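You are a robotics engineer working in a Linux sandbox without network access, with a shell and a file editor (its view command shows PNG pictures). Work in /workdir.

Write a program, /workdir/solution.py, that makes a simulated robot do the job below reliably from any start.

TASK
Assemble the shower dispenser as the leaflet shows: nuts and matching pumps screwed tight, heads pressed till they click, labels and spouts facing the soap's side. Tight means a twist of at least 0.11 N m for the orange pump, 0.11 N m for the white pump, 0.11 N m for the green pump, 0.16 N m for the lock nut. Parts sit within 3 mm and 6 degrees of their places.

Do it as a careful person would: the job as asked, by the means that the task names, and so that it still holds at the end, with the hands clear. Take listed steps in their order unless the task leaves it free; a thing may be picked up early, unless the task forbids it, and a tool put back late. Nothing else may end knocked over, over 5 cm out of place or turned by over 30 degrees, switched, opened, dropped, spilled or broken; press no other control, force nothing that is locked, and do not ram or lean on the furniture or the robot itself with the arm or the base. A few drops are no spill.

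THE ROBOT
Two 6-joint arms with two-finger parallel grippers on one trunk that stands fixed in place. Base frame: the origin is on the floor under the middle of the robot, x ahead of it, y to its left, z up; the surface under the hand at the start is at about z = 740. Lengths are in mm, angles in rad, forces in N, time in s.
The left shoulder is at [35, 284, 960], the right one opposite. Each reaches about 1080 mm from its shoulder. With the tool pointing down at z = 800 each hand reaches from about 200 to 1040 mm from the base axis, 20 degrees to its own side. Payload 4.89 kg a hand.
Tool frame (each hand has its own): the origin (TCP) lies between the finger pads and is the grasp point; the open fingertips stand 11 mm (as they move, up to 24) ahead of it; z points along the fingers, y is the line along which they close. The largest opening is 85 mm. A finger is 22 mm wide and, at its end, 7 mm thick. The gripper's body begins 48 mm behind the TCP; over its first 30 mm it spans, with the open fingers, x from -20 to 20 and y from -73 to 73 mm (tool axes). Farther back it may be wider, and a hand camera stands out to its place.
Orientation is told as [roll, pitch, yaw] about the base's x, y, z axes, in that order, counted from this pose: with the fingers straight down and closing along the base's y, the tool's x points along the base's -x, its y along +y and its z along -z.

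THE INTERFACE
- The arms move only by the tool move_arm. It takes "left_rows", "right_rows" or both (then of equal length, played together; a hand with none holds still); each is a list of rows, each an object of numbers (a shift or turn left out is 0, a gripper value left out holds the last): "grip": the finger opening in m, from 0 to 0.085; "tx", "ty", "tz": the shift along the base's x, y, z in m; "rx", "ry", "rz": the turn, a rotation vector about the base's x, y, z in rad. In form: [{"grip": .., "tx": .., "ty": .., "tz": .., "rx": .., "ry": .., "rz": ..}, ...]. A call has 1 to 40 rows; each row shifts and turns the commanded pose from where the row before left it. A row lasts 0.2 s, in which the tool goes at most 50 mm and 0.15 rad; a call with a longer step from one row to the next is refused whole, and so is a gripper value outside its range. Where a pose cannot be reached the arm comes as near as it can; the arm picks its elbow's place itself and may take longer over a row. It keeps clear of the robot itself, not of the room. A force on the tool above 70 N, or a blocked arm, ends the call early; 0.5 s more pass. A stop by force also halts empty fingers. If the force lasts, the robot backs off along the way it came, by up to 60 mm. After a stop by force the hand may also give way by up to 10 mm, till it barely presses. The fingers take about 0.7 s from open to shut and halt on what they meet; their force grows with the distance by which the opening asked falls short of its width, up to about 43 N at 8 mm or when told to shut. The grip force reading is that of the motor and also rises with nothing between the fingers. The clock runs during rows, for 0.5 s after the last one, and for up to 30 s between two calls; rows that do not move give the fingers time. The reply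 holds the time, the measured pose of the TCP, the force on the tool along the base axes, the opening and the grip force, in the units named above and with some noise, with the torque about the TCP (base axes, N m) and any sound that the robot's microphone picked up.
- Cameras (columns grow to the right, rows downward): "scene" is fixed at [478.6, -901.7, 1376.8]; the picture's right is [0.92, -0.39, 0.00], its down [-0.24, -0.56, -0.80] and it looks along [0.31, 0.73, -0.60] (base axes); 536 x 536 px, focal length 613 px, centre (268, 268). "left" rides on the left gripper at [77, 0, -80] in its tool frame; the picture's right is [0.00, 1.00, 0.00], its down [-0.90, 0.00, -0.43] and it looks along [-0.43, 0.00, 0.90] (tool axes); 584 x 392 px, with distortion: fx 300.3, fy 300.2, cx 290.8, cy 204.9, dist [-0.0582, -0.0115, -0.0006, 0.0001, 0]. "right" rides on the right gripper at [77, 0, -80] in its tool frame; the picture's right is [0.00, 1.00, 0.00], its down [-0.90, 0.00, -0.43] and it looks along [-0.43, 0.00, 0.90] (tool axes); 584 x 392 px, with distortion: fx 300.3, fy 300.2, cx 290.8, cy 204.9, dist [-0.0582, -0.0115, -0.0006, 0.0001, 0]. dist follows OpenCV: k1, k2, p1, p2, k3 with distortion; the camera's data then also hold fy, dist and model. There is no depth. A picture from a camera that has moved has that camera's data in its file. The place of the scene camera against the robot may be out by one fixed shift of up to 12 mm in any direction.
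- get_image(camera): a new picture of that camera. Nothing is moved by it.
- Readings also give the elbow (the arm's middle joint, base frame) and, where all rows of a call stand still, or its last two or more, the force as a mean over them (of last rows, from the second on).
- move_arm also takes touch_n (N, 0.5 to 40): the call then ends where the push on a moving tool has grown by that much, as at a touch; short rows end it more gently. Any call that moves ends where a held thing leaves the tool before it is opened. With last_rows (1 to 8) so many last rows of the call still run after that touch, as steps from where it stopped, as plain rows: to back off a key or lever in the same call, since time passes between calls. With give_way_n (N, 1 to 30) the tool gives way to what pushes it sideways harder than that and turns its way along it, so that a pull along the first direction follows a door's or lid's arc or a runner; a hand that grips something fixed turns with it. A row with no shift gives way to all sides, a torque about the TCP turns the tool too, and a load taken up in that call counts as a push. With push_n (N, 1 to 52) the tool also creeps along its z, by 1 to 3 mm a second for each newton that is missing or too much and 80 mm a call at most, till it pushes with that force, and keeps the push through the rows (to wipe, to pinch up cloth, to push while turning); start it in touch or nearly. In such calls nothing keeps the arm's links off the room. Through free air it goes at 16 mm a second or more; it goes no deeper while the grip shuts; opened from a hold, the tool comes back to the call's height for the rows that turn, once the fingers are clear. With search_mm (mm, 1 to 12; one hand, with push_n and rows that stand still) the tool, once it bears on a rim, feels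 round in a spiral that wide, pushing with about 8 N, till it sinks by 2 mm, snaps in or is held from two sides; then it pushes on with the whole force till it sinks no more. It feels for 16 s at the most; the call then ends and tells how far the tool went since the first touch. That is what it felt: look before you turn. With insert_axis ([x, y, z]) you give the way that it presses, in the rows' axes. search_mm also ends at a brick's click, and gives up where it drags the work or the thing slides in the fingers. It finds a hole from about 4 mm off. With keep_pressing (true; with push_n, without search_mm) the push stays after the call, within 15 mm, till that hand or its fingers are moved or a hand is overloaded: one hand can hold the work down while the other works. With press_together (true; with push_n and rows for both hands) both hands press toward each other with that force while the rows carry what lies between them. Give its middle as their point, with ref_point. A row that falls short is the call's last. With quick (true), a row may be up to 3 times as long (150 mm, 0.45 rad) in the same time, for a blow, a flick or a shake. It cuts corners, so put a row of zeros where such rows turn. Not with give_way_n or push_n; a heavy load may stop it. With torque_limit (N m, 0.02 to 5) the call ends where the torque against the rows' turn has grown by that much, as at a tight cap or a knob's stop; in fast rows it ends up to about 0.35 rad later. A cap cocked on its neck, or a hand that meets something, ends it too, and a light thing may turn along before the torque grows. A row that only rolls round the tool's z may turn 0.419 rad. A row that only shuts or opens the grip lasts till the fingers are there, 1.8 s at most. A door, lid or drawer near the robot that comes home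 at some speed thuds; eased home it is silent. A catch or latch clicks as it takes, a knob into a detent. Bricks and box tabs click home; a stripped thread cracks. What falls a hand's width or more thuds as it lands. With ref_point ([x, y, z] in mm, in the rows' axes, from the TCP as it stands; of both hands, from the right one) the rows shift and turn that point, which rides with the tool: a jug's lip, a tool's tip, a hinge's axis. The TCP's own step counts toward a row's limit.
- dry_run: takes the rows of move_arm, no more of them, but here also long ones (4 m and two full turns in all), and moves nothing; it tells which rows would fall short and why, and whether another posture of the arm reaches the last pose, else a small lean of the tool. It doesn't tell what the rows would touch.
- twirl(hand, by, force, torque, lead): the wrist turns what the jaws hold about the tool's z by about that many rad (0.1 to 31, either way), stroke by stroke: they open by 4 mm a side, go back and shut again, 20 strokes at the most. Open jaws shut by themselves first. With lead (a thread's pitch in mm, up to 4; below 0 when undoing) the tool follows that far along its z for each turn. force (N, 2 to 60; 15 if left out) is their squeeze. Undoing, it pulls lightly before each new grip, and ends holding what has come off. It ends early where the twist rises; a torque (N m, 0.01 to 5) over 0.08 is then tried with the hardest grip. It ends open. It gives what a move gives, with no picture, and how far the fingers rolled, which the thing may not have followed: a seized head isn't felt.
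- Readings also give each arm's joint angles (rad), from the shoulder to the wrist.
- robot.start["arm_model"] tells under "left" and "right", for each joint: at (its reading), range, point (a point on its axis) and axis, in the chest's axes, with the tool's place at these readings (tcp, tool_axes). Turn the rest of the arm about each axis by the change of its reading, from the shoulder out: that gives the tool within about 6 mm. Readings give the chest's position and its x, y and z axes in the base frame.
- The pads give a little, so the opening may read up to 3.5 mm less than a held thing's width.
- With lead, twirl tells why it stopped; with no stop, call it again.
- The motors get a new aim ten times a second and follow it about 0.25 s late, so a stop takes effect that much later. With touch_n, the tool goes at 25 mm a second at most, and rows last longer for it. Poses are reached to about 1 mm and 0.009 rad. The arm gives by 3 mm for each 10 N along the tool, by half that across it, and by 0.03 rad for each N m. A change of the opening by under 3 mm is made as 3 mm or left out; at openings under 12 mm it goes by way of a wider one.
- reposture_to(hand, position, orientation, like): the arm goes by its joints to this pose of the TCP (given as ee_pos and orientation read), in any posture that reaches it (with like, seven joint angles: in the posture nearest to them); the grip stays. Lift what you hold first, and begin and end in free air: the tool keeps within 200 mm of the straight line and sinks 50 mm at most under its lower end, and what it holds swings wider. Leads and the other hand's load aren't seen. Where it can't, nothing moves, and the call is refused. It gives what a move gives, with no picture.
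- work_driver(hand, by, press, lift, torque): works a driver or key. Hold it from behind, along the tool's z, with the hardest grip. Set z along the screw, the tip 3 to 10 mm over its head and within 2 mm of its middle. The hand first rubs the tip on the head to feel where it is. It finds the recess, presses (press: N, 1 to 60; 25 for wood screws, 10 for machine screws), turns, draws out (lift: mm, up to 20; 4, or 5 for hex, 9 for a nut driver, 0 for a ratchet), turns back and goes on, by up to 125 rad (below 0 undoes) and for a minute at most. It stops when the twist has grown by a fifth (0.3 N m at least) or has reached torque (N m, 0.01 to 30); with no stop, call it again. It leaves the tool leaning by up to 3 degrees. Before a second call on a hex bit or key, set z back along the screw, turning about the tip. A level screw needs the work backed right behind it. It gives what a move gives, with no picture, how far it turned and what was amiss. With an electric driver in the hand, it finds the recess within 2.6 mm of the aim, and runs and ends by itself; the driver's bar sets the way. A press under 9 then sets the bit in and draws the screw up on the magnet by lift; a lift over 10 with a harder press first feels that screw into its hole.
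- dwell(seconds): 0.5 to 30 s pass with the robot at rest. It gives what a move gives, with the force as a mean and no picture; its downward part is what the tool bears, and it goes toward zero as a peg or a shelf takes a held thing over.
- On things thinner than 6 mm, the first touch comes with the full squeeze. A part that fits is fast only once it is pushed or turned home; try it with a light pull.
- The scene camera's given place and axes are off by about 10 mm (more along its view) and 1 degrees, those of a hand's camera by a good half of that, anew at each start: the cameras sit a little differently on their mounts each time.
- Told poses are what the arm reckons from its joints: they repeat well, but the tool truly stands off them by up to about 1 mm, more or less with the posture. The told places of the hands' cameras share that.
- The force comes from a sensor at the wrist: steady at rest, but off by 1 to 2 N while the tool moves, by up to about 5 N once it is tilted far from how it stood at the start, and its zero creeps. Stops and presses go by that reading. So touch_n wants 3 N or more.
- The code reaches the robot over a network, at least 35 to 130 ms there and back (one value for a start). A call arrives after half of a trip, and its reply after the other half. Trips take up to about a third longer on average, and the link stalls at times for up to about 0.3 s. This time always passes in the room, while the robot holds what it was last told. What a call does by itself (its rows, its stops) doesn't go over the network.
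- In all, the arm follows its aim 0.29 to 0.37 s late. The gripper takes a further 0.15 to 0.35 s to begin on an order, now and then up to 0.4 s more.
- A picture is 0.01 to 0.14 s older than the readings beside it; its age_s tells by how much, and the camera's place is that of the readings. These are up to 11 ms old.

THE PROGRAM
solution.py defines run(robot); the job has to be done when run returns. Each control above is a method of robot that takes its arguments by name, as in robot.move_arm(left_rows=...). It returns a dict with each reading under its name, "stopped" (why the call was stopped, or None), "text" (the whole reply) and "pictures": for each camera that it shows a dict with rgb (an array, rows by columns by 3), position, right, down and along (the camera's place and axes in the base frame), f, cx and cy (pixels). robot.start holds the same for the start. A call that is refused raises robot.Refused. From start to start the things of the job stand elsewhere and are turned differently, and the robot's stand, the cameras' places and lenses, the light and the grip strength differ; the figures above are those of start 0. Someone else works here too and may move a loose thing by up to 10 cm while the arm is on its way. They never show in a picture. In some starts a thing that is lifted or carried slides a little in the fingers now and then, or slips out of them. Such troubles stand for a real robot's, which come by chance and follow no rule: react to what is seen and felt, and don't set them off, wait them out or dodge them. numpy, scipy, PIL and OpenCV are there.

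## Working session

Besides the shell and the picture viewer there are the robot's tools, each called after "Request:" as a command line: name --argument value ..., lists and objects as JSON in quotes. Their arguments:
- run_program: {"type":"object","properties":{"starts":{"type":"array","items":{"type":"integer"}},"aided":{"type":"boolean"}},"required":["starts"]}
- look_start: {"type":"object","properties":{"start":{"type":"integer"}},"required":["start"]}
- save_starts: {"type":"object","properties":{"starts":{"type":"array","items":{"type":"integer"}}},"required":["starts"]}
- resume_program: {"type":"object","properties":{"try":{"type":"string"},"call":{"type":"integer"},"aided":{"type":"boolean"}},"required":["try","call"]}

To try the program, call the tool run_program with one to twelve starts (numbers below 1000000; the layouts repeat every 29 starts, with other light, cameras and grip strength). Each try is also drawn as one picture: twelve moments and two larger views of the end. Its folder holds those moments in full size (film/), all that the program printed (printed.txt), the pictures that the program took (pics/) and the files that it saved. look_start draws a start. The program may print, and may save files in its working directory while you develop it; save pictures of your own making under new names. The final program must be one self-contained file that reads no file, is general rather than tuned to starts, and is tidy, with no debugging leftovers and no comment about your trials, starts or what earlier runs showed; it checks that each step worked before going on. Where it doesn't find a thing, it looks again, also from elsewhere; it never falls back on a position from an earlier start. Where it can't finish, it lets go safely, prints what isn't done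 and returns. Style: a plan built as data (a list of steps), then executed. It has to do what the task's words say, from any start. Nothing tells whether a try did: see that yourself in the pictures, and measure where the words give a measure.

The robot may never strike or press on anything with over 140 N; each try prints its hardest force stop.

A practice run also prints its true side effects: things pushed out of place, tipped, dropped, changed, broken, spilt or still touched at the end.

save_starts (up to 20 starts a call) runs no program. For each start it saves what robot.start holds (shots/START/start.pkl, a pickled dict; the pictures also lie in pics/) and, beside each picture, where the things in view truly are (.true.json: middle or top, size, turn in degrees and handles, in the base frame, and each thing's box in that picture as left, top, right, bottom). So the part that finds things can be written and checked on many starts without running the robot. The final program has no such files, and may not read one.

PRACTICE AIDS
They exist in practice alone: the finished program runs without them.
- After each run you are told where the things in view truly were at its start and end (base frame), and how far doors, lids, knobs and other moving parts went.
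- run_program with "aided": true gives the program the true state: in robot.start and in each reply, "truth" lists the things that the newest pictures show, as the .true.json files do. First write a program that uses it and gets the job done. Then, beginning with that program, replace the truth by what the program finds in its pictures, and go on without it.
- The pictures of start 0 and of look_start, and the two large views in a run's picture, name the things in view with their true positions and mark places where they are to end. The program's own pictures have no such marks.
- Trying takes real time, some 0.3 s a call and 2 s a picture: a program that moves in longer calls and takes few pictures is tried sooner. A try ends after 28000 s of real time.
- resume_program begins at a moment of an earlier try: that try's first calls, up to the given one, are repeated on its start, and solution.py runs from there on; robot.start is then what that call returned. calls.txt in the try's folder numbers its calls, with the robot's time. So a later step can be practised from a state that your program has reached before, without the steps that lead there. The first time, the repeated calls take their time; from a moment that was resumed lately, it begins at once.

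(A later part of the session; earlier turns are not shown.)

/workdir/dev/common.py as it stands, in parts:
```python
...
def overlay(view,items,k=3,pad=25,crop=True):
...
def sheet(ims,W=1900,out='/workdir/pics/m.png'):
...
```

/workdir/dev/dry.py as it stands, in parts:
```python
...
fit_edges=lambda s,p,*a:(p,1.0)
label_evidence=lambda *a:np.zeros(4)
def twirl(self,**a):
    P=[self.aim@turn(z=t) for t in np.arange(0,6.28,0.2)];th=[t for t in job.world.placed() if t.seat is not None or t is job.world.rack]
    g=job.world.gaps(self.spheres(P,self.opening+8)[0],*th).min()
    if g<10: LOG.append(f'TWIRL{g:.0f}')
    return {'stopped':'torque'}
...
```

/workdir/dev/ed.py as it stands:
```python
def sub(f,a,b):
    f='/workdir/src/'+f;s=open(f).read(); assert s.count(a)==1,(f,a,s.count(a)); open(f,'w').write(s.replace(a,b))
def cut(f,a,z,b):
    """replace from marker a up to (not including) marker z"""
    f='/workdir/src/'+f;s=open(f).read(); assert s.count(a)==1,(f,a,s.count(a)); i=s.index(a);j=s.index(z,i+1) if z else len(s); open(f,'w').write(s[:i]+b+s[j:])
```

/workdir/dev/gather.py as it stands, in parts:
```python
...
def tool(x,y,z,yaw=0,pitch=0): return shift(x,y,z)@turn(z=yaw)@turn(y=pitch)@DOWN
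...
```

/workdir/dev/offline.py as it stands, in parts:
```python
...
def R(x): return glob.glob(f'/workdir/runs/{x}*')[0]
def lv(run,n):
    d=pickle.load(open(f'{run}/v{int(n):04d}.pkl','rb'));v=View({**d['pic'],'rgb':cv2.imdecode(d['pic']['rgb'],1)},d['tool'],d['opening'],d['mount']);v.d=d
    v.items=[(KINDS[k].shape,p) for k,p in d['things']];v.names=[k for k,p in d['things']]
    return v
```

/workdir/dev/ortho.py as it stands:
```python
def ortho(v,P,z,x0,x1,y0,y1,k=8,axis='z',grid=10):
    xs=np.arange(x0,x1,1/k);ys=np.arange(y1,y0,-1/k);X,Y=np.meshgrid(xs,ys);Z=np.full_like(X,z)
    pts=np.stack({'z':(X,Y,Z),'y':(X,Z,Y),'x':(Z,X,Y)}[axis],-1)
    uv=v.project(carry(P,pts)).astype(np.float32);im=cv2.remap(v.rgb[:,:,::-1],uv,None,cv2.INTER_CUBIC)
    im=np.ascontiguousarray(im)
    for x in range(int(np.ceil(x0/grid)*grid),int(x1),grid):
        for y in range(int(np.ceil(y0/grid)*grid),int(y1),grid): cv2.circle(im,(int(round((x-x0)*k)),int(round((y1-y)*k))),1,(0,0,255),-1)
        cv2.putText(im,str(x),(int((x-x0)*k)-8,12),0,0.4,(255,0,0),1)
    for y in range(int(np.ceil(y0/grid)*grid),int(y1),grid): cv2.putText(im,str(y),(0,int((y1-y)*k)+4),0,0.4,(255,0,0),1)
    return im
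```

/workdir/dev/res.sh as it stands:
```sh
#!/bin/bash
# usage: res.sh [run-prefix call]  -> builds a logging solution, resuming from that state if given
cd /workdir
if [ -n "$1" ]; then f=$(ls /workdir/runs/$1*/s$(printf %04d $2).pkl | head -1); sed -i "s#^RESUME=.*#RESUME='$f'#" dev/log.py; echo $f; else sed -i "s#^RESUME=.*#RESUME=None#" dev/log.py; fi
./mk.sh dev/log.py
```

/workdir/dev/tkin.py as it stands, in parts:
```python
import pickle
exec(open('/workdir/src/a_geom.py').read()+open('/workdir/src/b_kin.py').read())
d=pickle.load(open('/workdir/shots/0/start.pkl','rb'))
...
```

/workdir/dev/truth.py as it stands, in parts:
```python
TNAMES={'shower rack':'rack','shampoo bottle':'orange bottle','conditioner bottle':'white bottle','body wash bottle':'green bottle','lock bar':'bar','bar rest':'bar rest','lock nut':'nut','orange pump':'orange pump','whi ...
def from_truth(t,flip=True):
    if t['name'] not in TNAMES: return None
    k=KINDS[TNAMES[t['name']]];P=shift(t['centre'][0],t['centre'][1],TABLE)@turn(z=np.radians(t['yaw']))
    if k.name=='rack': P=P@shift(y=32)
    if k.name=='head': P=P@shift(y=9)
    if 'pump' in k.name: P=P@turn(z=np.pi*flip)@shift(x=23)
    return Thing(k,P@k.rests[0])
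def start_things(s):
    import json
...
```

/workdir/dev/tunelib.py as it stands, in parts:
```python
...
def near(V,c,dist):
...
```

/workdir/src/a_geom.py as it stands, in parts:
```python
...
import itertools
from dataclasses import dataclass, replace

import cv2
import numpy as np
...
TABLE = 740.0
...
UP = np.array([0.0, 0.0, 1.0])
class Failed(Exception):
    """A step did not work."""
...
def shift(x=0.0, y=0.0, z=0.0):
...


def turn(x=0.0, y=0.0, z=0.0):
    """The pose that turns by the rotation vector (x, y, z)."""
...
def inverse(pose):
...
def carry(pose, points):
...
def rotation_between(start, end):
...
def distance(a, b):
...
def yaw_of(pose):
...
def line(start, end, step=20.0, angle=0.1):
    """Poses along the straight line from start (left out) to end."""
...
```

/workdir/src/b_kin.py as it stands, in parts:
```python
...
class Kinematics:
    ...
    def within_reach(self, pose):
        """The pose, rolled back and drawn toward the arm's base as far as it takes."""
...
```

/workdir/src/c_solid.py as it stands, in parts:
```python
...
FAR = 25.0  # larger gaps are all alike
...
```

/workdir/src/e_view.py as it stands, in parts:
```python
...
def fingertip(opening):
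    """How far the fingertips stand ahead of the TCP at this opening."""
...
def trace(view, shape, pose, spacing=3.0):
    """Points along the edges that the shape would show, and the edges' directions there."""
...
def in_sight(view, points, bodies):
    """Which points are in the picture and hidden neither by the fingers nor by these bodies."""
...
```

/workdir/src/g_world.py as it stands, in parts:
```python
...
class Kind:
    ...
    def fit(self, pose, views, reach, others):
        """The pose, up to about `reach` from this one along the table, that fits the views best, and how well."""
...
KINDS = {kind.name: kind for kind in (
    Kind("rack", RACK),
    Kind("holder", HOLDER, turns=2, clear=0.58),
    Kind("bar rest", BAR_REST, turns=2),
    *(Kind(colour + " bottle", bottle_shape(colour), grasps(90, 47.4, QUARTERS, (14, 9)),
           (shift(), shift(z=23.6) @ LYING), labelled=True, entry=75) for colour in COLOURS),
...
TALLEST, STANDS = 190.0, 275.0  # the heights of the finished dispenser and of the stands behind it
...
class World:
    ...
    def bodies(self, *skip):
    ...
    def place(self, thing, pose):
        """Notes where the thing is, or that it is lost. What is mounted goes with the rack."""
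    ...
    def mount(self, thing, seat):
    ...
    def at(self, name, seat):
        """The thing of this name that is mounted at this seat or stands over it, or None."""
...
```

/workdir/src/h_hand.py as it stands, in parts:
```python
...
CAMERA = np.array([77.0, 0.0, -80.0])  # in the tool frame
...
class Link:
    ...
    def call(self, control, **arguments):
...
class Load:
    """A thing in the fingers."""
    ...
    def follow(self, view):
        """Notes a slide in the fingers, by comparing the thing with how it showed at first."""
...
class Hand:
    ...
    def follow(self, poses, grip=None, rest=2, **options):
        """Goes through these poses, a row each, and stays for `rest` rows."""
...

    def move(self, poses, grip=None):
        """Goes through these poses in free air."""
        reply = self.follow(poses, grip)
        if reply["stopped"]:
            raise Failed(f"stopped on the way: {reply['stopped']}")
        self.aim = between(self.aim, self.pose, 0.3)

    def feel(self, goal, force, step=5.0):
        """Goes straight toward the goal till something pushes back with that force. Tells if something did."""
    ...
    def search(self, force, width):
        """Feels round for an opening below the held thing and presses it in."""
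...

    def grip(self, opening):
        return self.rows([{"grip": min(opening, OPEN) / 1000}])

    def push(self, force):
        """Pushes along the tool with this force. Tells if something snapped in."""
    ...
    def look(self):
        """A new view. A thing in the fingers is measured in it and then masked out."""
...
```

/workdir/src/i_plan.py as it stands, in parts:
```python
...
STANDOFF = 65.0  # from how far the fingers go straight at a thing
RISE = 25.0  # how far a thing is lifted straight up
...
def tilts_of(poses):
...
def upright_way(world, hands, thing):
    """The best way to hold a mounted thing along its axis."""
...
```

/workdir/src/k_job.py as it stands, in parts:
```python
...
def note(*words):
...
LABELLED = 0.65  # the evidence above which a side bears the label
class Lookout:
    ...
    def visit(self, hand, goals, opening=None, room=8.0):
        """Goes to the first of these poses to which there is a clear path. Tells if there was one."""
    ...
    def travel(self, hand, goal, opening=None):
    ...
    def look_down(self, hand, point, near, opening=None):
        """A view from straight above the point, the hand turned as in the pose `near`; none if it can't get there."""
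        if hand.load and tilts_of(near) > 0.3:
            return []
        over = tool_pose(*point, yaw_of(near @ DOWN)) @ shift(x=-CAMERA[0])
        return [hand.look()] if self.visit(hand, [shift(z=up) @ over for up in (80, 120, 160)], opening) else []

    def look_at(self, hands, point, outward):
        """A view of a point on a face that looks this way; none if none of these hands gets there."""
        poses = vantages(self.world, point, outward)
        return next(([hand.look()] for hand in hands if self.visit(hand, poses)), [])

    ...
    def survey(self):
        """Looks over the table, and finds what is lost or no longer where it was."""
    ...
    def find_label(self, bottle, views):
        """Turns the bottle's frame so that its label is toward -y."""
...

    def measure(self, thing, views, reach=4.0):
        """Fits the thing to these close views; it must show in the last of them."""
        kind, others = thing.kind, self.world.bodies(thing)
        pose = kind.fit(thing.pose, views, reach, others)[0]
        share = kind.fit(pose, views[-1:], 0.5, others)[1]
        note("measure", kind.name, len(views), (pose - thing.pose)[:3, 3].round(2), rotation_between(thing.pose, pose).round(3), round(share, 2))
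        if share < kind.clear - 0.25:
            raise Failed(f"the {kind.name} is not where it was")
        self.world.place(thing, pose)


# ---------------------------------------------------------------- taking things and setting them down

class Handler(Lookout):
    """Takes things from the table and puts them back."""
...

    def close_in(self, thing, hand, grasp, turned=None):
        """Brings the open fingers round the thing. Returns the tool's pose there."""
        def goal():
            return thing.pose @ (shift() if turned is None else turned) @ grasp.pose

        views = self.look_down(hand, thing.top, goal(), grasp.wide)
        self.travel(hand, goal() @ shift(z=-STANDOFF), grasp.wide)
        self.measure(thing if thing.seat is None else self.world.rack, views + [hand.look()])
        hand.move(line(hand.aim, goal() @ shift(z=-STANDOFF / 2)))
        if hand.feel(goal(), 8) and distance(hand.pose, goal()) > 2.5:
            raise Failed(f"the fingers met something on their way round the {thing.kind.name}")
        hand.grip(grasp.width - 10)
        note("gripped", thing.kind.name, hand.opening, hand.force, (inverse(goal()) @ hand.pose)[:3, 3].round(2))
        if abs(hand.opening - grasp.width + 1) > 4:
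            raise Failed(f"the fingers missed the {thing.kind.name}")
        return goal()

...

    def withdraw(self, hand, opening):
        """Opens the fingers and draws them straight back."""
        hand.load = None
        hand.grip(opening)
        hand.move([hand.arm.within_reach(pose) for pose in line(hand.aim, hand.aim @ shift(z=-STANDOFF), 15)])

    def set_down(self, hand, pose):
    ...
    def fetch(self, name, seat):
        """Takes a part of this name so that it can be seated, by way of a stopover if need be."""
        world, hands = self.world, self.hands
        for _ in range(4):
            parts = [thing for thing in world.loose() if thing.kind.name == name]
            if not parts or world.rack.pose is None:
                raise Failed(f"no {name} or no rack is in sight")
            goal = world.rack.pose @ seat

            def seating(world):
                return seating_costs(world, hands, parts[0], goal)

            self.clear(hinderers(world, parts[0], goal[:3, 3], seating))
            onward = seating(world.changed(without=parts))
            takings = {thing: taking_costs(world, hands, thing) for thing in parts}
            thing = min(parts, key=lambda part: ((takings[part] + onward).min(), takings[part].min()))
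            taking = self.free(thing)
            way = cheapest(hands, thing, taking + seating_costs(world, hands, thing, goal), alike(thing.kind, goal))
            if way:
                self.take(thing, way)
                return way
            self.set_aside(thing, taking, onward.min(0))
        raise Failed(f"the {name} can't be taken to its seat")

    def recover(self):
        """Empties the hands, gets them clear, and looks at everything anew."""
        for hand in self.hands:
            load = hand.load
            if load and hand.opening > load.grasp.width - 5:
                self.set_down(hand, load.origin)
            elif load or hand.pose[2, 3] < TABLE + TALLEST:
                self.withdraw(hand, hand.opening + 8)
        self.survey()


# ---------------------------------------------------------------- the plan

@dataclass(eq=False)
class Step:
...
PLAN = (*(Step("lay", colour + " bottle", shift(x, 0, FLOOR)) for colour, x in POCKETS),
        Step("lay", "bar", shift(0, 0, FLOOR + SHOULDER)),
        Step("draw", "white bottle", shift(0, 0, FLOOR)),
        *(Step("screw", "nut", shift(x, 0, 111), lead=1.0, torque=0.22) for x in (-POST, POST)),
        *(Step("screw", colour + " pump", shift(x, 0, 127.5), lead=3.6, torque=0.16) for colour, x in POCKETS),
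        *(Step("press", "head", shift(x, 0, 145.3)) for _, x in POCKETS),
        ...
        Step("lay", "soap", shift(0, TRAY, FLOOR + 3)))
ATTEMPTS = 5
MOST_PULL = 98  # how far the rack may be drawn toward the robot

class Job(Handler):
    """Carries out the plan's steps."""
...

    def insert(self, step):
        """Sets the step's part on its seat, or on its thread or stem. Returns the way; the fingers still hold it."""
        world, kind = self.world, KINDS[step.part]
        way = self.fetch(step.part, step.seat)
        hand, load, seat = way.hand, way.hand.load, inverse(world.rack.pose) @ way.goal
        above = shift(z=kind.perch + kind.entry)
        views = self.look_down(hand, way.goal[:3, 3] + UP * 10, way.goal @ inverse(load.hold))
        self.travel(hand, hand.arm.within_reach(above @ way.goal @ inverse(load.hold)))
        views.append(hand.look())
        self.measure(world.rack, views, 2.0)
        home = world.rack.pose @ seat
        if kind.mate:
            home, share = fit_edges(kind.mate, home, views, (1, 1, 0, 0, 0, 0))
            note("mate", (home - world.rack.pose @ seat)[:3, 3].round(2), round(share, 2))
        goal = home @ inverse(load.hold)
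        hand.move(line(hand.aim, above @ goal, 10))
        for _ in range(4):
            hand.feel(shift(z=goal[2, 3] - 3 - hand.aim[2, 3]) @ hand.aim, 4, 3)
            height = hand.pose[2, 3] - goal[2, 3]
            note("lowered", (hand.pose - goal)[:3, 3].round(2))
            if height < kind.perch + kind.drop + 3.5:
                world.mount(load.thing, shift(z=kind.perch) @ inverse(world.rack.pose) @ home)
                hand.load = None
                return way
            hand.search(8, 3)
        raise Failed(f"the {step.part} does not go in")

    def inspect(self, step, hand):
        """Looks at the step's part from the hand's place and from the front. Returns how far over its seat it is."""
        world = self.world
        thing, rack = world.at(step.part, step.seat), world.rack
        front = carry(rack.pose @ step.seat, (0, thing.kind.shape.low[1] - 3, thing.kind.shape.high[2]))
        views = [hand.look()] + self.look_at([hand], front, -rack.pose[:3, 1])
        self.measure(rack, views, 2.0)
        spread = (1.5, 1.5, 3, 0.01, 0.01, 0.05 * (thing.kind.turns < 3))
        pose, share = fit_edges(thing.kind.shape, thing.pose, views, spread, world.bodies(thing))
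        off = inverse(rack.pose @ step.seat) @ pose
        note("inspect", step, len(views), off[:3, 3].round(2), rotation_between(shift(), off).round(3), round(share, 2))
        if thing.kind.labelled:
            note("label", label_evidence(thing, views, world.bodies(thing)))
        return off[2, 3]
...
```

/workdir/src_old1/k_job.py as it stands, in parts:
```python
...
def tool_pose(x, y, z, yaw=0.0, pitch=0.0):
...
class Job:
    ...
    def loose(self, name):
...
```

```bash
cd /workdir; python - <<'EOF'
exec(open('/workdir/dev/ed.py').read())
cut('k_job.py','''        if hand.load and tilts_of(near) > 0.3:''','''    def look_at(''','''        if hand.load and hand.load.thing.kind.labelled and tilts_of(near) > 0.3:
            return []  # an open bottle stays upright
        heading = np.arctan2(near[1, 1], near[0, 1]) - np.pi / 2
        over = tool_pose(*point, heading) @ shift(x=-CAMERA[0])
        goals = [hand.arm.within_reach(shift(z=up) @ over) for up in (80, 120, 160, 200)]
        return [hand.look()] if self.visit(hand, goals, opening) else []

''')
cut('k_job.py','''    def measure(self''','''

# ---------------------------------------------------------------- taking''','''    def measure(self, thing, views, reach=4.0):
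        """Fits the thing to these close views. It must be there in the newest one that would show it."""
        kind, others = thing.kind, self.world.bodies(thing)
        views = [view for view in views if in_sight(view, trace(view, kind.shape, thing.pose)[0], others).sum() > 30]
        if views:
            pose = kind.fit(thing.pose, views, reach, others)[0]
            share = kind.fit(pose, views[-1:], 0.5, others)[1]
            note("measure", kind.name, len(views), (pose - thing.pose)[:3, 3].round(2), rotation_between(thing.pose, pose).round(3), round(share, 2))
            if share < kind.clear - 0.25:
                raise Failed(f"the {kind.name} is not where it was")
            self.world.place(thing, pose)
''')
cut('k_job.py','''    def close_in(self''','''    def withdraw(''','''    def close_in(self, thing, hand, grasp):
        """Shuts the fingers on the thing. Returns the tool's pose that was meant."""
        views = self.look_down(hand, thing.top, thing.pose @ grasp.pose, grasp.wide)
        self.travel(hand, thing.pose @ grasp.pose @ shift(z=-STANDOFF), grasp.wide)
        self.measure(thing if thing.seat is None else self.world.rack, views + [hand.look()])
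        goal = thing.pose @ grasp.pose
        hand.move(line(hand.aim, goal @ shift(z=-STANDOFF / 2)))
        if hand.feel(goal, 8) and distance(hand.pose, goal) > 2.5:
            raise Failed(f"the fingers met something on their way round the {thing.kind.name}")
        hand.grip(grasp.width - 10)
        note("gripped", thing.kind.name, hand.opening, hand.force, (inverse(goal) @ hand.pose)[:3, 3].round(2))
        if abs(hand.opening - grasp.width + 1) > 4:
            raise Failed(f"the fingers missed the {thing.kind.name}")
        return goal

    def take(self, thing, way):
        hand, grasp = way.hand, way.grasp
        note("take", thing.kind.name, hand.name, "tilts", tilts_of(thing.pose @ grasp.pose).round(2), tilts_of(way.goal @ grasp.pose).round(2), "width", grasp.width, "to", way.goal[:3, 3].round())
        off = inverse(self.close_in(thing, hand, grasp)) @ hand.pose
        hold = inverse(grasp.pose @ shift(x=off[0, 3], z=off[2, 3]) @ turn(y=off[0, 2]))
        hand.load = Load(thing, grasp, hold, hand.look())
        rise = RISE if thing.seat is None else thing.kind.entry
        thing.pose = thing.seat = None
        hand.move([hand.arm.within_reach(pose) for pose in line(hand.aim, shift(z=rise) @ hand.aim, 8)], rest=0)

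''')
sub('h_hand.py','''    def move(self, poses, grip=None):
        """Goes through these poses in free air."""
        reply = self.follow(poses, grip)
        if reply["stopped"]:
            raise Failed(f"stopped on the way: {reply['stopped']}")
''','''    def move(self, poses, grip=None, rest=2):
        """Goes through these poses in free air."""
        reply = self.follow(poses, grip, rest)
        if reply["stopped"]:
            raise Failed(reply["stopped"])
''')
sub('k_job.py','''            parts = [thing for thing in world.loose() if thing.kind.name == name]
''','''            askew = world.at(name, seat)
            parts = [askew] if askew else [thing for thing in world.loose() if thing.kind.name == name]
''')
cut('k_job.py','''    def recover(self):''','''

# ---------------------------------------------------------------- the plan''','''    def empty_hands(self):
        """Puts back what the hands hold, and draws them out from between the things."""
        for hand in self.hands:
            load = hand.load
            if load and hand.opening > load.grasp.width - 5:
                self.set_down(hand, load.origin)
            elif load or hand.pose[2, 3] < TABLE + TALLEST + FAR:
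                self.withdraw(hand, hand.opening + 8)
''')
cut('k_job.py','''    def insert(self''',None,'''    def insert(self, step):
        """Sets the step's part on its seat, or on its thread or stem. Returns the way; the fingers still hold it."""
        world, kind = self.world, KINDS[step.part]
        way = self.fetch(step.part, step.seat)
        hand, load, seat = way.hand, way.hand.load, inverse(world.rack.pose) @ way.goal
        above = shift(z=kind.perch + kind.entry)
        views = self.look_down(hand, way.goal[:3, 3] + UP * 10, way.goal @ inverse(load.hold))
        self.travel(hand, hand.arm.within_reach(above @ way.goal @ inverse(load.hold)))
        views.append(hand.look())
        self.measure(world.rack, views, 2.0)
        home = world.rack.pose @ seat
        if kind.mate:
            home, share = fit_edges(kind.mate, home, views, (1, 1, 0, 0, 0, 0))
            note("mate", (home - world.rack.pose @ seat)[:3, 3].round(2), round(share, 2))
        goal = home @ inverse(load.hold)
        hand.move(line(hand.aim, above @ goal, 10))
        for _ in range(4):
            hand.feel(shift(z=goal[2, 3] - 3 - hand.aim[2, 3]) @ hand.aim, 4, 3)
            note("lowered", (hand.pose - goal)[:3, 3].round(2))
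            if hand.pose[2, 3] - goal[2, 3] < kind.perch + kind.drop + 3.5:
                world.mount(load.thing, shift(z=kind.perch) @ inverse(world.rack.pose) @ home)
                hand.load = None
                return way
            hand.search(8, 3)
        hand.move(line(hand.aim, above @ goal, 10))
        raise Failed(f"the {step.part} does not go in")

    def hold_upright(self, step):
        """Gets the step's part onto its thread or stem, and the fingers round it from straight above."""
        world = self.world
        if not world.at(step.part, step.seat):
            way = self.insert(step)
            if tilts_of(way.hand.pose) < 0.03:
                return way
            self.withdraw(way.hand, way.grasp.loose)
        thing = world.at(step.part, step.seat)
        way = upright_way(world, self.hands, thing)
        if way is None:
            raise Failed(f"the {step.part} can't be gripped from above")
        world.mount(thing, inverse(world.rack.pose) @ way.goal)
        self.close_in(thing, way.hand, way.grasp)
        way.hand.feel(shift(z=-5) @ way.hand.aim, 4, 2)
        return way

    def inspect(self, step, way):
        """Lets go of the step's part and looks at it, also from the front. Returns how far it is off its seat."""
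        world, hand, kind = self.world, way.hand, KINDS[step.part]
        thing, rack = world.at(step.part, step.seat), world.rack
        self.withdraw(hand, way.grasp.loose)
        front = carry(rack.pose @ step.seat, (0, kind.shape.low[1] - 3, kind.shape.high[2]))
        views = [hand.look()] + self.look_at([hand], front, -rack.pose[:3, 1])
        self.measure(rack, views, 2.0)
        spread, others = (1.5, 1.5, 2.5, 0.01, 0.01, 0.05 * (kind.turns < 3)), world.bodies(thing)
        home = shift(z=step.seat[2, 3] - thing.seat[2, 3]) @ thing.pose
        pose, share = max((fit_edges(kind.shape, shift(z=up) @ home, views, spread, others) for up in {0, kind.perch}),
                          key=lambda fit: fit[1])
        world.mount(thing, inverse(rack.pose) @ shift(*pose[:3, 3]) @ turn(z=yaw_of(pose)))
        note("inspect", step.part, len(views), (thing.seat - step.seat)[:3, 3].round(2), rotation_between(home, pose).round(3), round(share, 2))
        if kind.labelled:
            note("label", label_evidence(thing, views, others))
        if kind.labelled and label_evidence(thing, views, others)[0] < LABELLED / 2:
            self.find_label(thing, views)
            world.mount(thing, inverse(rack.pose) @ thing.pose)
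            if abs(yaw_of(thing.seat)) > 1:
                raise Failed(f"the label of the {step.part} faces the wrong way")
        return np.linalg.norm((thing.seat - step.seat)[:3, 3]) if share > kind.clear - 0.3 else np.inf

    def lay(self, step):
        if self.inspect(step, self.insert(step)) > 4:
            raise Failed(f"the {step.part} does not sit right")

    def screw(self, step):
        way = self.hold_upright(step)
        hand, home = way.hand, (self.world.rack.pose @ step.seat @ way.grasp.pose)[2, 3]
        for _ in range(6):
            left = (hand.pose[2, 3] - home) / step.lead * 2 * np.pi
            stopped = hand.twirl(float(np.clip(left + 2, 6, 31)), step.torque, step.lead * bool(left > -2))
            note("twirled", round(hand.pose[2, 3] - home, 2))
            if stopped:
                break
        if self.inspect(step, way) > 4 or "torque" not in str(stopped):
            raise Failed(f"the {step.part} is not screwed tight")

    def press(self, step):
        way = self.hold_upright(step)
        hand = way.hand
        snapped = any(hand.push(force) for force in PUSHES)
        if not snapped:
            self.withdraw(hand, way.grasp.loose)
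            hand.grip(0)
            hand.feel(hand.aim @ shift(z=STANDOFF), 4)
            snapped = any(hand.push(force) for force in PUSHES[1:])
        if self.inspect(step, way) > (4.5 if snapped else 2.5):
            raise Failed("the head has not clicked home")

    def attempt(self, action, *arguments):
        """Does this, and after a mishap looks round and does it again."""
        for number in range(ATTEMPTS):
            try:
                if number:
                    self.empty_hands()
                    self.survey()
                return action(*arguments)
            except Failed as failure:
                print(f"Mishap: {failure}")
        raise Failed("too many mishaps")

    def leave(self):
        """Lets go of everything and takes the hands out of the way."""
        for action in (self.empty_hands, *(partial(self.park, hand) for hand in self.hands)):
            try:
                action()
            except Failed as failure:
                print(f"Mishap: {failure}")


def run(robot):
    job, steps = Job(robot), list(PLAN)
    try:
        job.survey()
        job.attempt(job.make_room)
        while steps:
            job.attempt(getattr(job, steps[0].action), steps[0])
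            steps.pop(0)
    except Failed as failure:
        print(f"Giving up ({failure}). Not done: {'; '.join(map(str, steps))}")
    job.leave()
''')
sub('k_job.py','ATTEMPTS = 5\n','PUSHES = (15, 25, 35, 45, 52)  # the forces with which a head is pressed till it clicks\nATTEMPTS = 4\n')
sub('a_geom.py','from dataclasses import dataclass, replace\n','from dataclasses import dataclass, replace\nfrom functools import partial\n')
cut('h_hand.py','    def twirl(self','    def grip(','''    def twirl(self, by, torque, lead):
        """Screws what is between the fingers down. Returns why that stopped early, or None."""
        reply = self.link.call("twirl", hand=self.name, by=by, force=15, torque=torque, lead=lead)
        self.aim = self.pose
        return reply["stopped"]

''')
EOF
sed -i 's/def twirl(self,\*\*a):/def twirl(self,*a):/; s/return {.stopped.:.torque.}/return "torque"/; s/^label_evidence=.*/label_evidence=lambda *a:np.ones(4)/' dev/dry.py
export OMP_NUM_THREADS=1 OPENBLAS_NUM_THREADS=1; python dev/dry.py 019_start87; dev/res.sh 023 163
```

```text
0 17s | oB:r wB:r gB:r bar:r nut:r nut:r oP:r wP:r wP:r gP:r head:l head:l head:r head:r head:r dish:l soap:r
/workdir/runs/023_start0/s0163.pkl
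```

Request:
resume_program --try "023_start0" --call 163

```text
start 0: the program ran to its end; ended at 1479 s after 262 calls; force stops 0; side effects: none; picture: runs/024_start0/film.png
truly, at the start (base frame, mm): shower rack middle [781.0, -106.0, 803.0], turned -82.0 degrees; shampoo bottle middle [741.0, -596.0, 803.0], turned 176.0 degrees; conditioner bottle middle [841.0, -534.0, 803.0], turned 175.0 degrees; body wash bottle middle [792.0, -391.0, 803.0], turned -164.0 degrees; lock bar middle [662.0, 96.0, 754.0], turned -87.0 degrees; teal soap dish middle [856.0, 133.0, 748.0], turned -107.0 degrees; pink soap middle [766.0, 180.0, 751.0], turned -94.0 degrees; orange pump middle [790.0, -467.0, 754.0], turned 179.0 degrees; pump head middle [776.0, 275.0, 750.0], turned 79.0 degrees; white pump middle [889.0, -370.0, 754.0], turned -144.0 degrees; pump head middle [957.0, 153.0, 750.0], turned -133.0 degrees; green pump middle [639.0, -104.0, 754.0], turned 138.0 degrees; pump head middle [960.0, -83.0, 750.0], turned -150.0 degrees; lock nut middle [641.0, -273.0, 747.0], turned 53.0 degrees; lock nut middle [608.0, 12.0, 747.0], turned 89.0 degrees; pump holder middle [711.0, -403.0, 777.0], turned -90.0 degrees
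truly, at the end (base frame, mm): shower rack middle [781.0, -106.0, 803.0], turned -82.0 degrees; shampoo bottle middle [803.0, -30.0, 809.0], turned -82.0 degrees; conditioner bottle middle [813.0, -102.0, 809.0], turned -82.0 degrees; body wash bottle middle [822.0, -172.0, 809.0], turned -81.0 degrees; lock bar middle [813.0, -102.0, 849.0], turned -82.0 degrees; teal soap dish middle [748.0, -109.0, 754.0], turned -83.0 degrees; pink soap middle [748.0, -109.0, 761.0], turned -82.0 degrees; orange pump middle [803.0, -30.0, 844.0], turned 51.0 degrees; pump head middle [794.0, -33.0, 894.0], turned -69.0 degrees; white pump middle [813.0, -102.0, 844.0], turned 103.0 degrees; pump head middle [804.0, -103.0, 894.0], turned -81.0 degrees; green pump middle [822.0, -172.0, 844.0], turned -170.0 degrees; pump head middle [812.0, -171.0, 894.0], turned -95.0 degrees; lock nut middle [796.0, 23.0, 858.0], turned 76.0 degrees; lock nut middle [829.0, -226.0, 858.0], turned 47.0 degrees
calls 425, real 1087s, cpu 22s
```

```bash
cd /workdir; grep -v "guess\|verify\|feel None" runs/024_start0/log.txt | cut -c1-220 | head -150
```

```text
[163 640s] ===== screw screw the orange pump at x = -72 mm of the rack
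[163 640s] take orange pump right tilts 0.26 1.31 width 28.4 to [804. -30. 868.]
[167 648s] measure orange pump 2 [ 0.06  0.   -0.44] [ 0.    0.01 -0.  ] 0.78
[170 654s] gripped orange pump 28.8 [ 0.  -0.5  0.9] [-0.02  0.   -0.11]
[171 654s]   seen orange pump [-1.08  0.12  1.33] [-0.   -0.05  0.  ] 0.86
[174 661s]   seen orange pump [ 1.61 -0.24 -1.78] [ 0.    0.02 -0.  ] 0.83
[176 666s]   seen orange pump [0.12 0.27 0.26] [ 0.   -0.03 -0.  ] 0.77
[176 666s] measure rack 1 [-0.23  0.41  0.  ] [0. 0. 0.] 0.81
[176 666s] mate [ 0.76 -0.27  0.  ] 0.73
[178 674s] feel stopped in row 27 (right hand): the force on the tool change [ 0.13 -0.05 16.04] [-0.6  1.3 -0.7]
[178 674s] lowered [-0.07 -0.07 13.04]
[185 695s] measure rack 2 [ 0.01 -0.38  0.  ] [ 0.  0. -0.] 0.87
[188 700s] gripped orange pump 28.8 [ 0.  -0.4  0. ] [-0.13 -0.15 -0.66]
[190 768s] twirl {'hand': 'left', 'by': 22.528535701141124, 'force': 15, 'torque': 0.16, 'lead': 3.6} -> [803.0, -29.8, 889.3] [0.005, -0.012, -3.007] 43.1 {'fingers rolled': 18.326, 'strokes': 7}
[190 768s] twirled 4.96
[191 795s] twirl {'hand': 'left', 'by': 10.660296787579563, 'force': 15, 'torque': 0.16, 'lead': 3.6} -> [802.9, -30.3, 888.1] [-0.011, -0.014, -1.993] 42.0 {'fingers rolled': 2.234, 'strokes': 3, 'stopped': 'the twist a
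[191 795s] twirled 3.76
[196 804s] measure rack 2 [-0.2   0.24  0.  ] [ 0.  0. -0.] 0.9
[196 804s] inspect orange pump 2 [ 0.17 -0.36 -1.99] [0. 0. 0.] 0.84
[196 804s] ===== screw screw the white pump at x = 0 mm of the rack
[196 804s] take white pump right tilts 0.01 0.0 width 28.4 to [628. -16. 754.]
[201 826s] measure white pump 2 [ 0.06 -0.12 -0.34] [-0.01  0.01 -0.  ] 0.85
[204 832s] gripped white pump 28.8 [-0.4 -0.4  0.2] [ 0.45 -0.25  0.01]
[205 832s]   seen white pump [-0.11  0.11  0.92] [0.   0.06 0.  ] 0.85
[208 841s]   seen white pump [-0.02 -0.31  0.21] [-0.   -0.07 -0.01] 0.81
[210 845s] feel stopped in row 8 (right hand): the force on the tool changed [-0.09  0.19  3.86] [-0.3 -1.   0.8]
[212 848s] take white pump right tilts 0.79 0.79 width 28.4 to [ 813. -101.  868.]
[216 857s] measure white pump 2 [ 0.57 -0.91  2.56] [ 0.02  0.01 -0.01] 0.88
[219 862s] gripped white pump 28.8 [-0.8 -0.5  1.2] [-0.16 -0.39  0.01]
[220 862s]   seen white pump [-0.54 -0.19  0.94] [ 0.   -0.01 -0.  ] 0.86
[223 872s]   seen white pump [-0.53  0.05 -0.37] [-0. -0.  0.] 0.84
[225 877s]   seen white pump [-0.59  0.04 -0.05] [-0.    0.08  0.  ] 0.79
[225 877s] measure rack 2 [ 0.38 -0.5   0.  ] [ 0.  0. -0.] 0.74
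[225 877s] mate [ 0.79 -0.41  0.  ] 0.61
[227 884s] feel stopped in row 27 (right hand): the force on the tool change [-0.42 -0.28 17.84] [-0.1 -0.6  0.7]
[227 884s] lowered [-0.51 -0.39 14.84]
[233 896s] measure rack 2 [-0.18  0.27  0.  ] [0. 0. 0.] 0.86
[236 901s] gripped white pump 29.1 [-0.8 -0.9 -0.5] [-0.22 -0.23 -0.16]
[237 903s] feel stopped in row 3 (right hand): the force on the tool changed [ 0.01 -0.4   5.16] [-0.4 -0.8 -0.1]
[238 970s] twirl {'hand': 'right', 'by': 27.58999053192464, 'force': 15, 'torque': 0.16, 'lead': 3.6} -> [812.2, -101.5, 889.9] [-0.007, 0.009, -2.485] 43.7 {'fingers rolled': 17.802, 'strokes': 7}
[238 970s] twirled 5.56
[239 996s] twirl {'hand': 'right', 'by': 11.7074943387762, 'force': 15, 'torque': 0.16, 'lead': 3.6} -> [812.3, -101.6, 889.0] [0.014, 0.012, -1.458] 42.3 {'fingers rolled': 2.234, 'strokes': 3, 'stopped': 'the twist at 
[239 996s] twirled 4.66
[244 1004s] measure rack 2 [ 0.21 -0.06  0.  ] [ 0.  0. -0.] 0.83
[244 1004s] inspect white pump 2 [ 0.04 -0.15 -1.11] [ 0.  0. -0.] 0.74
[244 1004s] ===== screw screw the green pump at x = 72 mm of the rack
[244 1004s] take green pump right tilts 0.53 1.05 width 28.4 to [ 822. -173.  868.]
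[248 1013s] measure green pump 2 [-0.16  0.24  0.54] [-0.01 -0.01  0.  ] 0.9
[251 1018s] gripped green pump 28.8 [ 0.6  0.9 -0.5] [-0.3  -0.27  0.02]
[252 1018s]   seen green pump [-0.33  0.04  0.38] [-0.   -0.01  0.  ] 0.87
[255 1025s]   seen green pump [ 0.14 -0.04 -0.13] [ 0.   -0.01 -0.  ] 0.85
[257 1030s]   seen green pump [-0.65 -0.26  0.41] [ 0.   -0.02 -0.01] 0.76
[257 1030s] measure rack 1 [-0.12  0.    0.  ] [0. 0. 0.] 0.89
[257 1030s] mate [ 0.59 -0.96  0.  ] 0.73
[259 1038s] feel stopped in row 28 (right hand): the force on the tool change [-0.32  0.11 10.73] [0.2 0.8 0.2]
[259 1038s] lowered [-0.28  0.25  7.73]
[265 1050s] measure rack 2 [0. 0. 0.] [ 0.  0. -0.] 0.9
[268 1056s] gripped green pump 28.8 [0.6 0.1 0. ] [0.01 0.01 0.04]
[269 1058s] feel stopped in row 3 (right hand): the force on the tool changed [-0.    0.01  4.96] [0.5 0.1 0.4]
[270 1124s] twirl {'hand': 'right', 'by': 27.24092468152569, 'force': 15, 'torque': 0.16, 'lead': 3.6} -> [821.8, -173.1, 891.1] [-0.016, -0.009, -2.491] 43.7 {'fingers rolled': 17.279, 'strokes': 7}
[270 1124s] twirled 6.76
[271 1148s] twirl {'hand': 'right', 'by': 13.801889441169475, 'force': 15, 'torque': 0.16, 'lead': 3.6} -> [822.1, -173.2, 890.4] [-0.012, 0.009, -1.08] 43.1 {'fingers rolled': 1.484, 'strokes': 3, 'stopped': 'the twist 
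[271 1148s] twirled 6.06
[276 1156s] measure rack 2 [ 0.07 -0.13  0.  ] [0. 0. 0.] 0.8
[276 1156s] inspect green pump 2 [-0.05 -0.26 -2.16] [ 0.  0. -0.] 0.86
[276 1156s] ===== press press the head at x = -72 mm of the rack
[276 1156s] take head left tilts 0.0 0.0 width 23.8 to [804. -30. 885.]
[281 1171s] measure head 2 [-0.01  0.04  0.  ] [0.   0.   0.01] 0.93
[284 1177s] gripped head 23.5 [-0.4 -1.   0.2] [ 0.03 -0.01 -0.26]
[285 1177s]   seen head [-1.08 -0.06 -0.14] [ 0. -0. -0.] 0.8
[288 1186s]   seen head [ 0.74 -0.1   0.7 ] [0. 0. 0.] 0.75
[290 1189s]   seen head [ 0.73 -0.02  0.44] [0. 0. 0.] 0.75
[290 1189s] measure rack 2 [-0.44  0.68  0.  ] [0. 0. 0.] 0.76
[290 1189s] mate [-0.01 -0.01  0.  ] 0.64
[292 1193s] feel stopped in row 10 (left hand): the force on the tool changed [-0.11  0.47  7.5 ] [-0.5 -0.9 -0.3]
[292 1193s] lowered [-0.2   0.33  4.5 ]
[293 1194s] push 15 [802.8 -28.9 920.4] [-2.9 -0.4 14.2] None
[294 1196s] push 25 [803.4 -29.4 918.8] [-3.8  0.1 23.4] None
[295 1198s] move_arm {'push_n': 35} -> [803.5, -29.6, 913.8] [0.01, 0.003, -2.223] 23.5 {'heard': 'snap'}
[295 1198s] push 35 [803.5 -29.6 913.8] [-5.3  1.  29.4] snap
[300 1207s] measure rack 2 [ 0.16 -0.46  0.  ] [ 0.  0. -0.] 0.89
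[300 1207s] inspect head 2 [-0.08 -0.27 -1.74] [-0.    0.   -0.02] 0.75
[300 1207s] ===== press press the head at x = 0 mm of the rack
[300 1207s] take head left tilts 0.26 0.26 width 23.8 to [628. -16. 740.]
[304 1215s] measure head 2 [ 0.1  -0.64  0.  ] [ 0.    0.   -0.01] 0.98
[307 1220s] gripped head 23.5 [-0.5 -0.9 -0.2] [ 0.36 -0.53  0.1 ]
[308 1220s]   seen head [-0.08  0.05  0.21] [-0.    0.01 -0.  ] 0.72
[311 1230s]   seen head [-0.19 -0.   -0.01] [-0.   -0.01 -0.  ] 0.81
[313 1234s] feel stopped in row 8 (left hand): the force on the tool changed  [ 0.1  -0.72  2.8 ] [-0.1 -1.6  1.4]
[315 1237s] take head right tilts 0.0 0.0 width 23.8 to [ 813. -101.  885.]
[320 1254s] measure head 2 [ 0.41 -0.58  0.  ] [0. 0. 0.] 0.93
[323 1260s] gripped head 23.5 [-0.2 -0.5  2.2] [-0.24  0.33 -1.06]
[324 1260s]   seen head [-0.28 -0.09  0.52] [-0.   -0.01 -0.  ] 0.83
[327 1267s]   seen head [-0.04 -0.26  0.38] [ 0.   -0.01 -0.  ] 0.85
[329 1270s]   seen head [-0.13 -0.15  0.19] [ 0.   -0.01 -0.  ] 0.78
[329 1270s] measure rack 2 [0.18 0.21 0.  ] [0. 0. 0.] 0.88
[329 1270s] mate [-0.18 -0.63  0.  ] 0.69
[331 1274s] feel stopped in row 10 (right hand): the force on the tool change [-0.   0.1  7. ] [ 0.4 -0.4 -0.8]
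[331 1274s] lowered [-0.05  0.14  4.  ]
[332 1276s] push 15 [ 813.4 -101.3  920. ] [-2.5 -2.  13.7] None
[333 1278s] move_arm {'push_n': 25} -> [813.3, -100.9, 915.2] [-0.003, -0.007, 0.658] 23.5 {'heard': 'snap'}
[333 1278s] push 25 [ 813.3 -100.9  915.2] [-2.4 -1.6 18.4] snap
[338 1285s] measure rack 2 [ 0.06 -0.13  0.  ] [ 0.  0. -0.] 0.82
[338 1285s] inspect head 2 [ 0.67 -0.38 -1.6 ] [-0.    0.    0.02] 0.87
[338 1285s] ===== press press the head at x = 72 mm of the rack
[338 1285s] take head right tilts 0.26 0.26 width 23.8 to [628. -16. 740.]
[342 1296s] measure head 2 [-0.15  0.04  0.  ] [0.   0.   0.01] 1.0
[345 1302s] gripped head 23.5 [ 0.3 -0.1  0.7] [-0.04  0.39 -0.02]
[346 1302s]   seen head [-0.21 -0.   -0.62] [-0.   -0.01  0.  ] 0.76
[350 1315s]   seen head [-1.13  0.07  0.2 ] [-0. -0. -0.] 0.88
[352 1319s] feel stopped in row 8 (right hand): the force on the tool changed [ 0.37 -0.26  2.7 ] [1.2 0.6 0.4]
[354 1323s] take head right tilts 0.0 0.0 width 23.8 to [ 822. -172.  885.]
[358 1330s] measure head 2 [ 1.9 -0.4  0. ] [0.   0.   0.23] 0.93
[361 1337s] gripped head 24.1 [ 0.3 -0.2 -0.2] [ 0.25  0.04 -0.66]
[362 1337s]   seen head [ 1.12 -0.02  0.24] [-0.  0. -0.] 0.72
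[365 1346s]   seen head [0.   0.08 0.21] [-0.   -0.01  0.  ] 0.65
[367 1349s]   seen head [-0.23 -0.04  0.1 ] [-0.   -0.01  0.  ] 0.66
[367 1349s] measure rack 2 [ 0.01 -0.39  0.  ] [ 0.  0. -0.] 0.89
[367 1349s] mate [-0.68  0.26  0.  ] 0.62
[369 1353s] feel stopped in row 9 (right hand): the force on the tool changed [0.09 0.04 7.3 ] [-0.1  0.2 -0.5]
[369 1353s] lowered [0.04 0.15 4.3 ]
[370 1355s] push 15 [ 822.  -172.5  920.5] [-3.  -1.  14.6] None
[371 1356s] push 25 [ 822.2 -172.2  919. ] [-4.5 -1.4 24.2] None
[372 1358s] move_arm {'push_n': 35} -> [822.7, -172.3, 914.8] [0.007, -0.007, -0.651] 23.5 {'heard': 'snap'}
[372 1358s] push 35 [ 822.7 -172.3  914.8] [-2.9 -1.6 29.6] snap
[377 1366s] measure rack 2 [-0.12  0.05  0.  ] [ 0.  0. -0.] 0.8
[377 1366s] inspect head 2 [-1.17 -0.67 -1.51] [-0.    0.   -0.01] 0.64
[377 1366s] ===== lay lay the dish at x = 0 mm of the rack
[377 1366s] take dish left tilts 0.28 0.28 width 74.2 to [ 747. -110.  746.]
[382 1384s] measure dish 2 [-0.34 -0.58  0.  ] [0. 0. 0.] 0.77
[385 1389s] gripped dish 74.8 [-0.9 -1.3  0.8] [-0.39 -0.49 -0.02]
[386 1389s]   seen dish [0.48 0.16 0.24] [-0. -0.  0.] 0.77
[389 1397s]   seen dish [ 0.22 -0.14 -0.63] [ 0.   -0.01 -0.  ] 0.81
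[391 1402s]   seen dish [ 0.19  0.11 -1.  ] [-0.  0. -0.] 0.85
[391 1402s] measure rack 2 [-0.06  0.16  0.  ] [0. 0. 0.] 0.85
[393 1406s] feel stopped in row 9 (left hand): the force on the tool changed  [ 0.41 -0.02 10.1 ] [-0.2 -1.5  0.1]
[393 1406s] lowered [ 0.54 -0.08  7.1 ]
[394 1410s] move_arm {'push_n': 8, 'search_mm': 3, 'insert_axis': [0, 0, -1]} -> [736.7, -111.0, 770.7] [0.004, -0.274, 0.131] 74.8 {'stopped': 'stopped in row 3 (left hand): it sank and bears again, or is held from two 
[394 1410s] search [[-0.3, 0.9, -6.7]] it sank and bears again, or is held from [-0.4 -1.3  0.9]
[395 1411s] feel stopped in row 2 (left hand): the force on the tool changed  [-0.1  0.   3. ] [-0.8 -0.9  0.9]
[395 1411s] lowered [0.04 0.42 0.  ]
[400 1418s] measure rack 2 [0.05 0.3  0.  ] [0. 0. 0.] 0.89
[400 1418s] inspect dish 2 [-0.88  0.08 -0.22] [-0.    0.01 -0.01] 0.85
[400 1418s] ===== lay lay the soap at x = 0 mm of the rack
[400 1418s] take soap right tilts 0.28 0.28 width 60.8 to [ 747. -110.  749.]
[406 1440s] measure soap 2 [ 0.06 -0.64  0.  ] [ 0.  0. -0.] 0.93
[409 1445s] gripped soap 61.9 [-0.1 -0.3  0. ] [-0.39 -0.46 -0.04]
[410 1445s]   seen soap [ 1.21 -0.   -1.74] [-0.    0.06  0.  ] 0.98
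[413 1453s]   seen soap [-0.2 -0.  -0.1] [ 0.   -0.01  0.  ] 0.93
[415 1458s]   seen soap [ 0.24 -0.03 -0.5 ] [ 0. -0. -0.] 0.96
```

View /workdir/runs/024_start0/film.png

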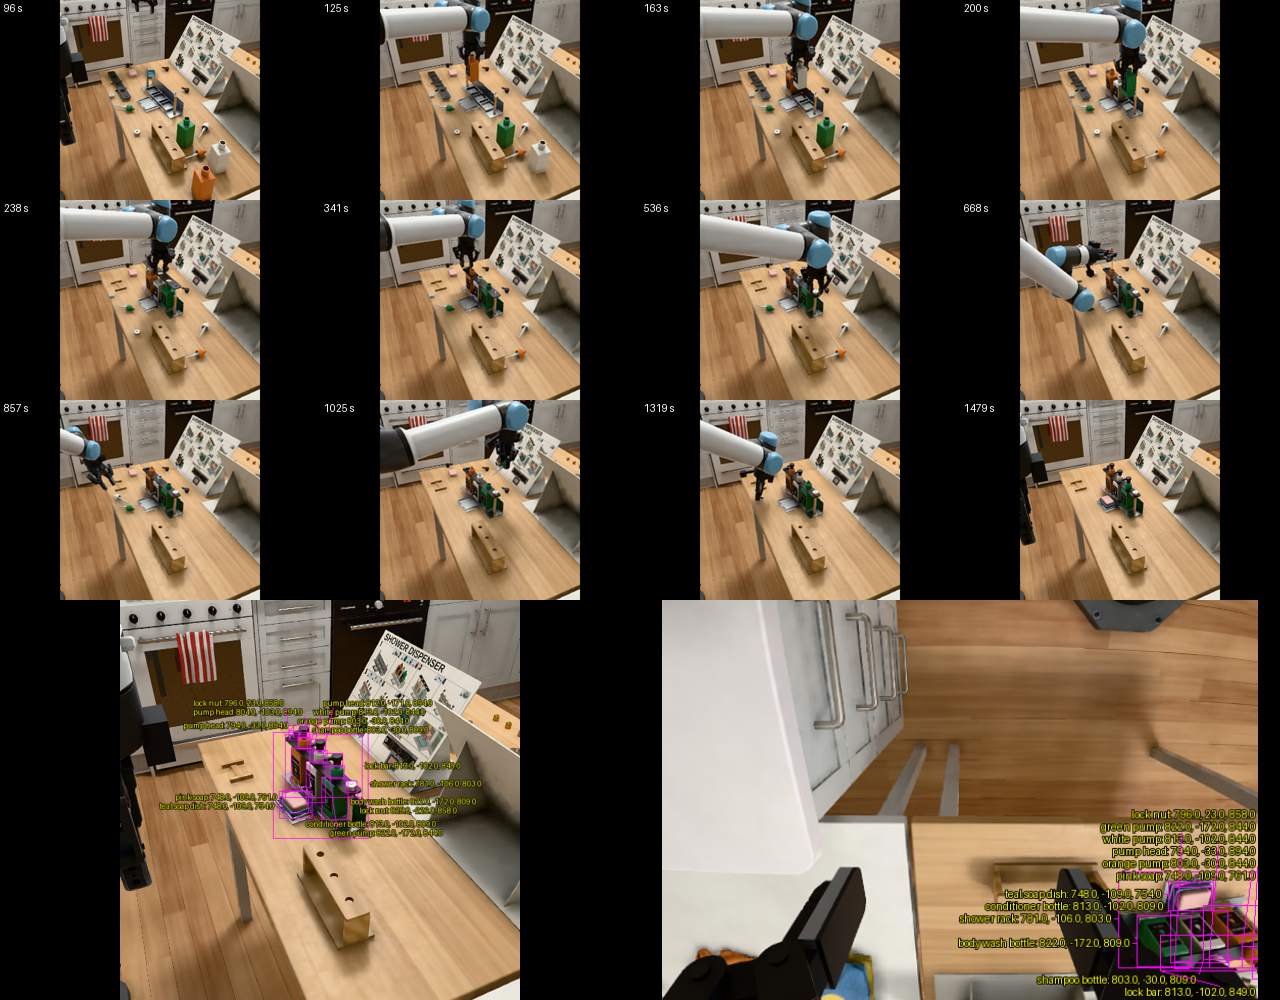

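```bash
cd /workdir; cat runs/024_start0/printed.txt | cut -c1-300; ls runs/024_start0 | grep -v "^[vs]0"; tail -8 runs/024_start0/log.txt | cut -c1-200; export OMP_NUM_THREADS=1 OPENBLAS_NUM_THREADS=1; cat > dev/x4.py <<'EOF'
exec(open('/workdir/dev/offline.py').read())
run=R('024');ims=[]
for n in (285,288,290,324,329,362,365,367):
    v=lv(run,n);sh,P=v.items[-1]
    frame=v.tool@shift(z=fingertip(v.opening)-6)
    Q,s=fit_edges(sh,P,[v],(2.5,0.3,2.5,0.005,0.07,0.15),(),frame);print(n,(inverse(P)@Q)[:3,3],np.degrees(yaw_of(inverse(P)@Q)).round(1),round(s,2))
    ims.append(overlay(v,[(sh,Q)],3))
for a,b in ((298,300),(336,338),(375,377)):
    vs=[lv(run,a),lv(run,b)];v=vs[0];i=[i for i,(k,it) in enumerate(zip(v.names,v.items)) if k=='head' and it[1][2,3]>800];i=min(i,key=lambda i:distance(v.items[i][1],v.tool))
    sh,P=v.items[i];P=shift(z=-6)@P
    Q,s=fit_edges(sh,P,vs,(1.5,1.5,2.5,.01,.01,.15),[x for j,x in enumerate(v.items) if j!=i]);print(a,(inverse(P)@Q)[:3,3],np.degrees(yaw_of(inverse(P)@Q)).round(1),round(s,2))
    ims+=[overlay(w,[(sh,Q)],4) for w in vs]
sheet(ims)
EOF
python dev/x4.py
```

```text
calls 425, real 1087s, cpu 22s
calls.txt
film
film.png
log.txt
pics
printed.txt
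solution.py
[410 1445s]   seen soap [ 1.21 -0.   -1.74] [-0.    0.06  0.  ] 0.98
[413 1453s]   seen soap [-0.2 -0.  -0.1] [ 0.   -0.01  0.  ] 0.93
[415 1458s]   seen soap [ 0.24 -0.03 -0.5 ] [ 0. -0. -0.] 0.96
[415 1458s] measure rack 2 [-0.05 -0.38  0.  ] [ 0.  0. -0.] 0.8
[417 1462s] feel stopped in row 12 (right hand): the force on the tool change [0.07 0.32 7.6 ] [ 0.  -0.7  1.4]
[417 1462s] lowered [0.19 0.15 4.6 ]
[422 1469s] measure rack 2 [0.3  0.05 0.  ] [0. 0. 0.] 0.85
[422 1469s] inspect soap 2 [-1.52 -0.8   2.7 ] [-0. -0.  0.] 1.0
285 [0. 0. 0.] -0.0 0.0
288 [ 0.1  -0.3  -0.44] -1.0 0.76
290 [ 0.14 -0.2  -0.16] -0.5 0.75
324 [ 0.04  0.32 -1.21] 0.0 0.7
329 [ 0.06  0.08 -0.44] 1.1 0.81
362 [-1.06 -0.84 -2.86] -0.5 0.71
365 [-0.77 -0.7  -0.57] -2.7 0.75
367 [-0.61 -0.7  -0.28] -2.0 0.68
298 [ 0.53 -0.1  -0.78] 12.8 0.91
336 [ 0.07  0.27 -1.01] 0.9 0.86
375 [-0.7   0.09 -0.93] -14.3 0.8
```

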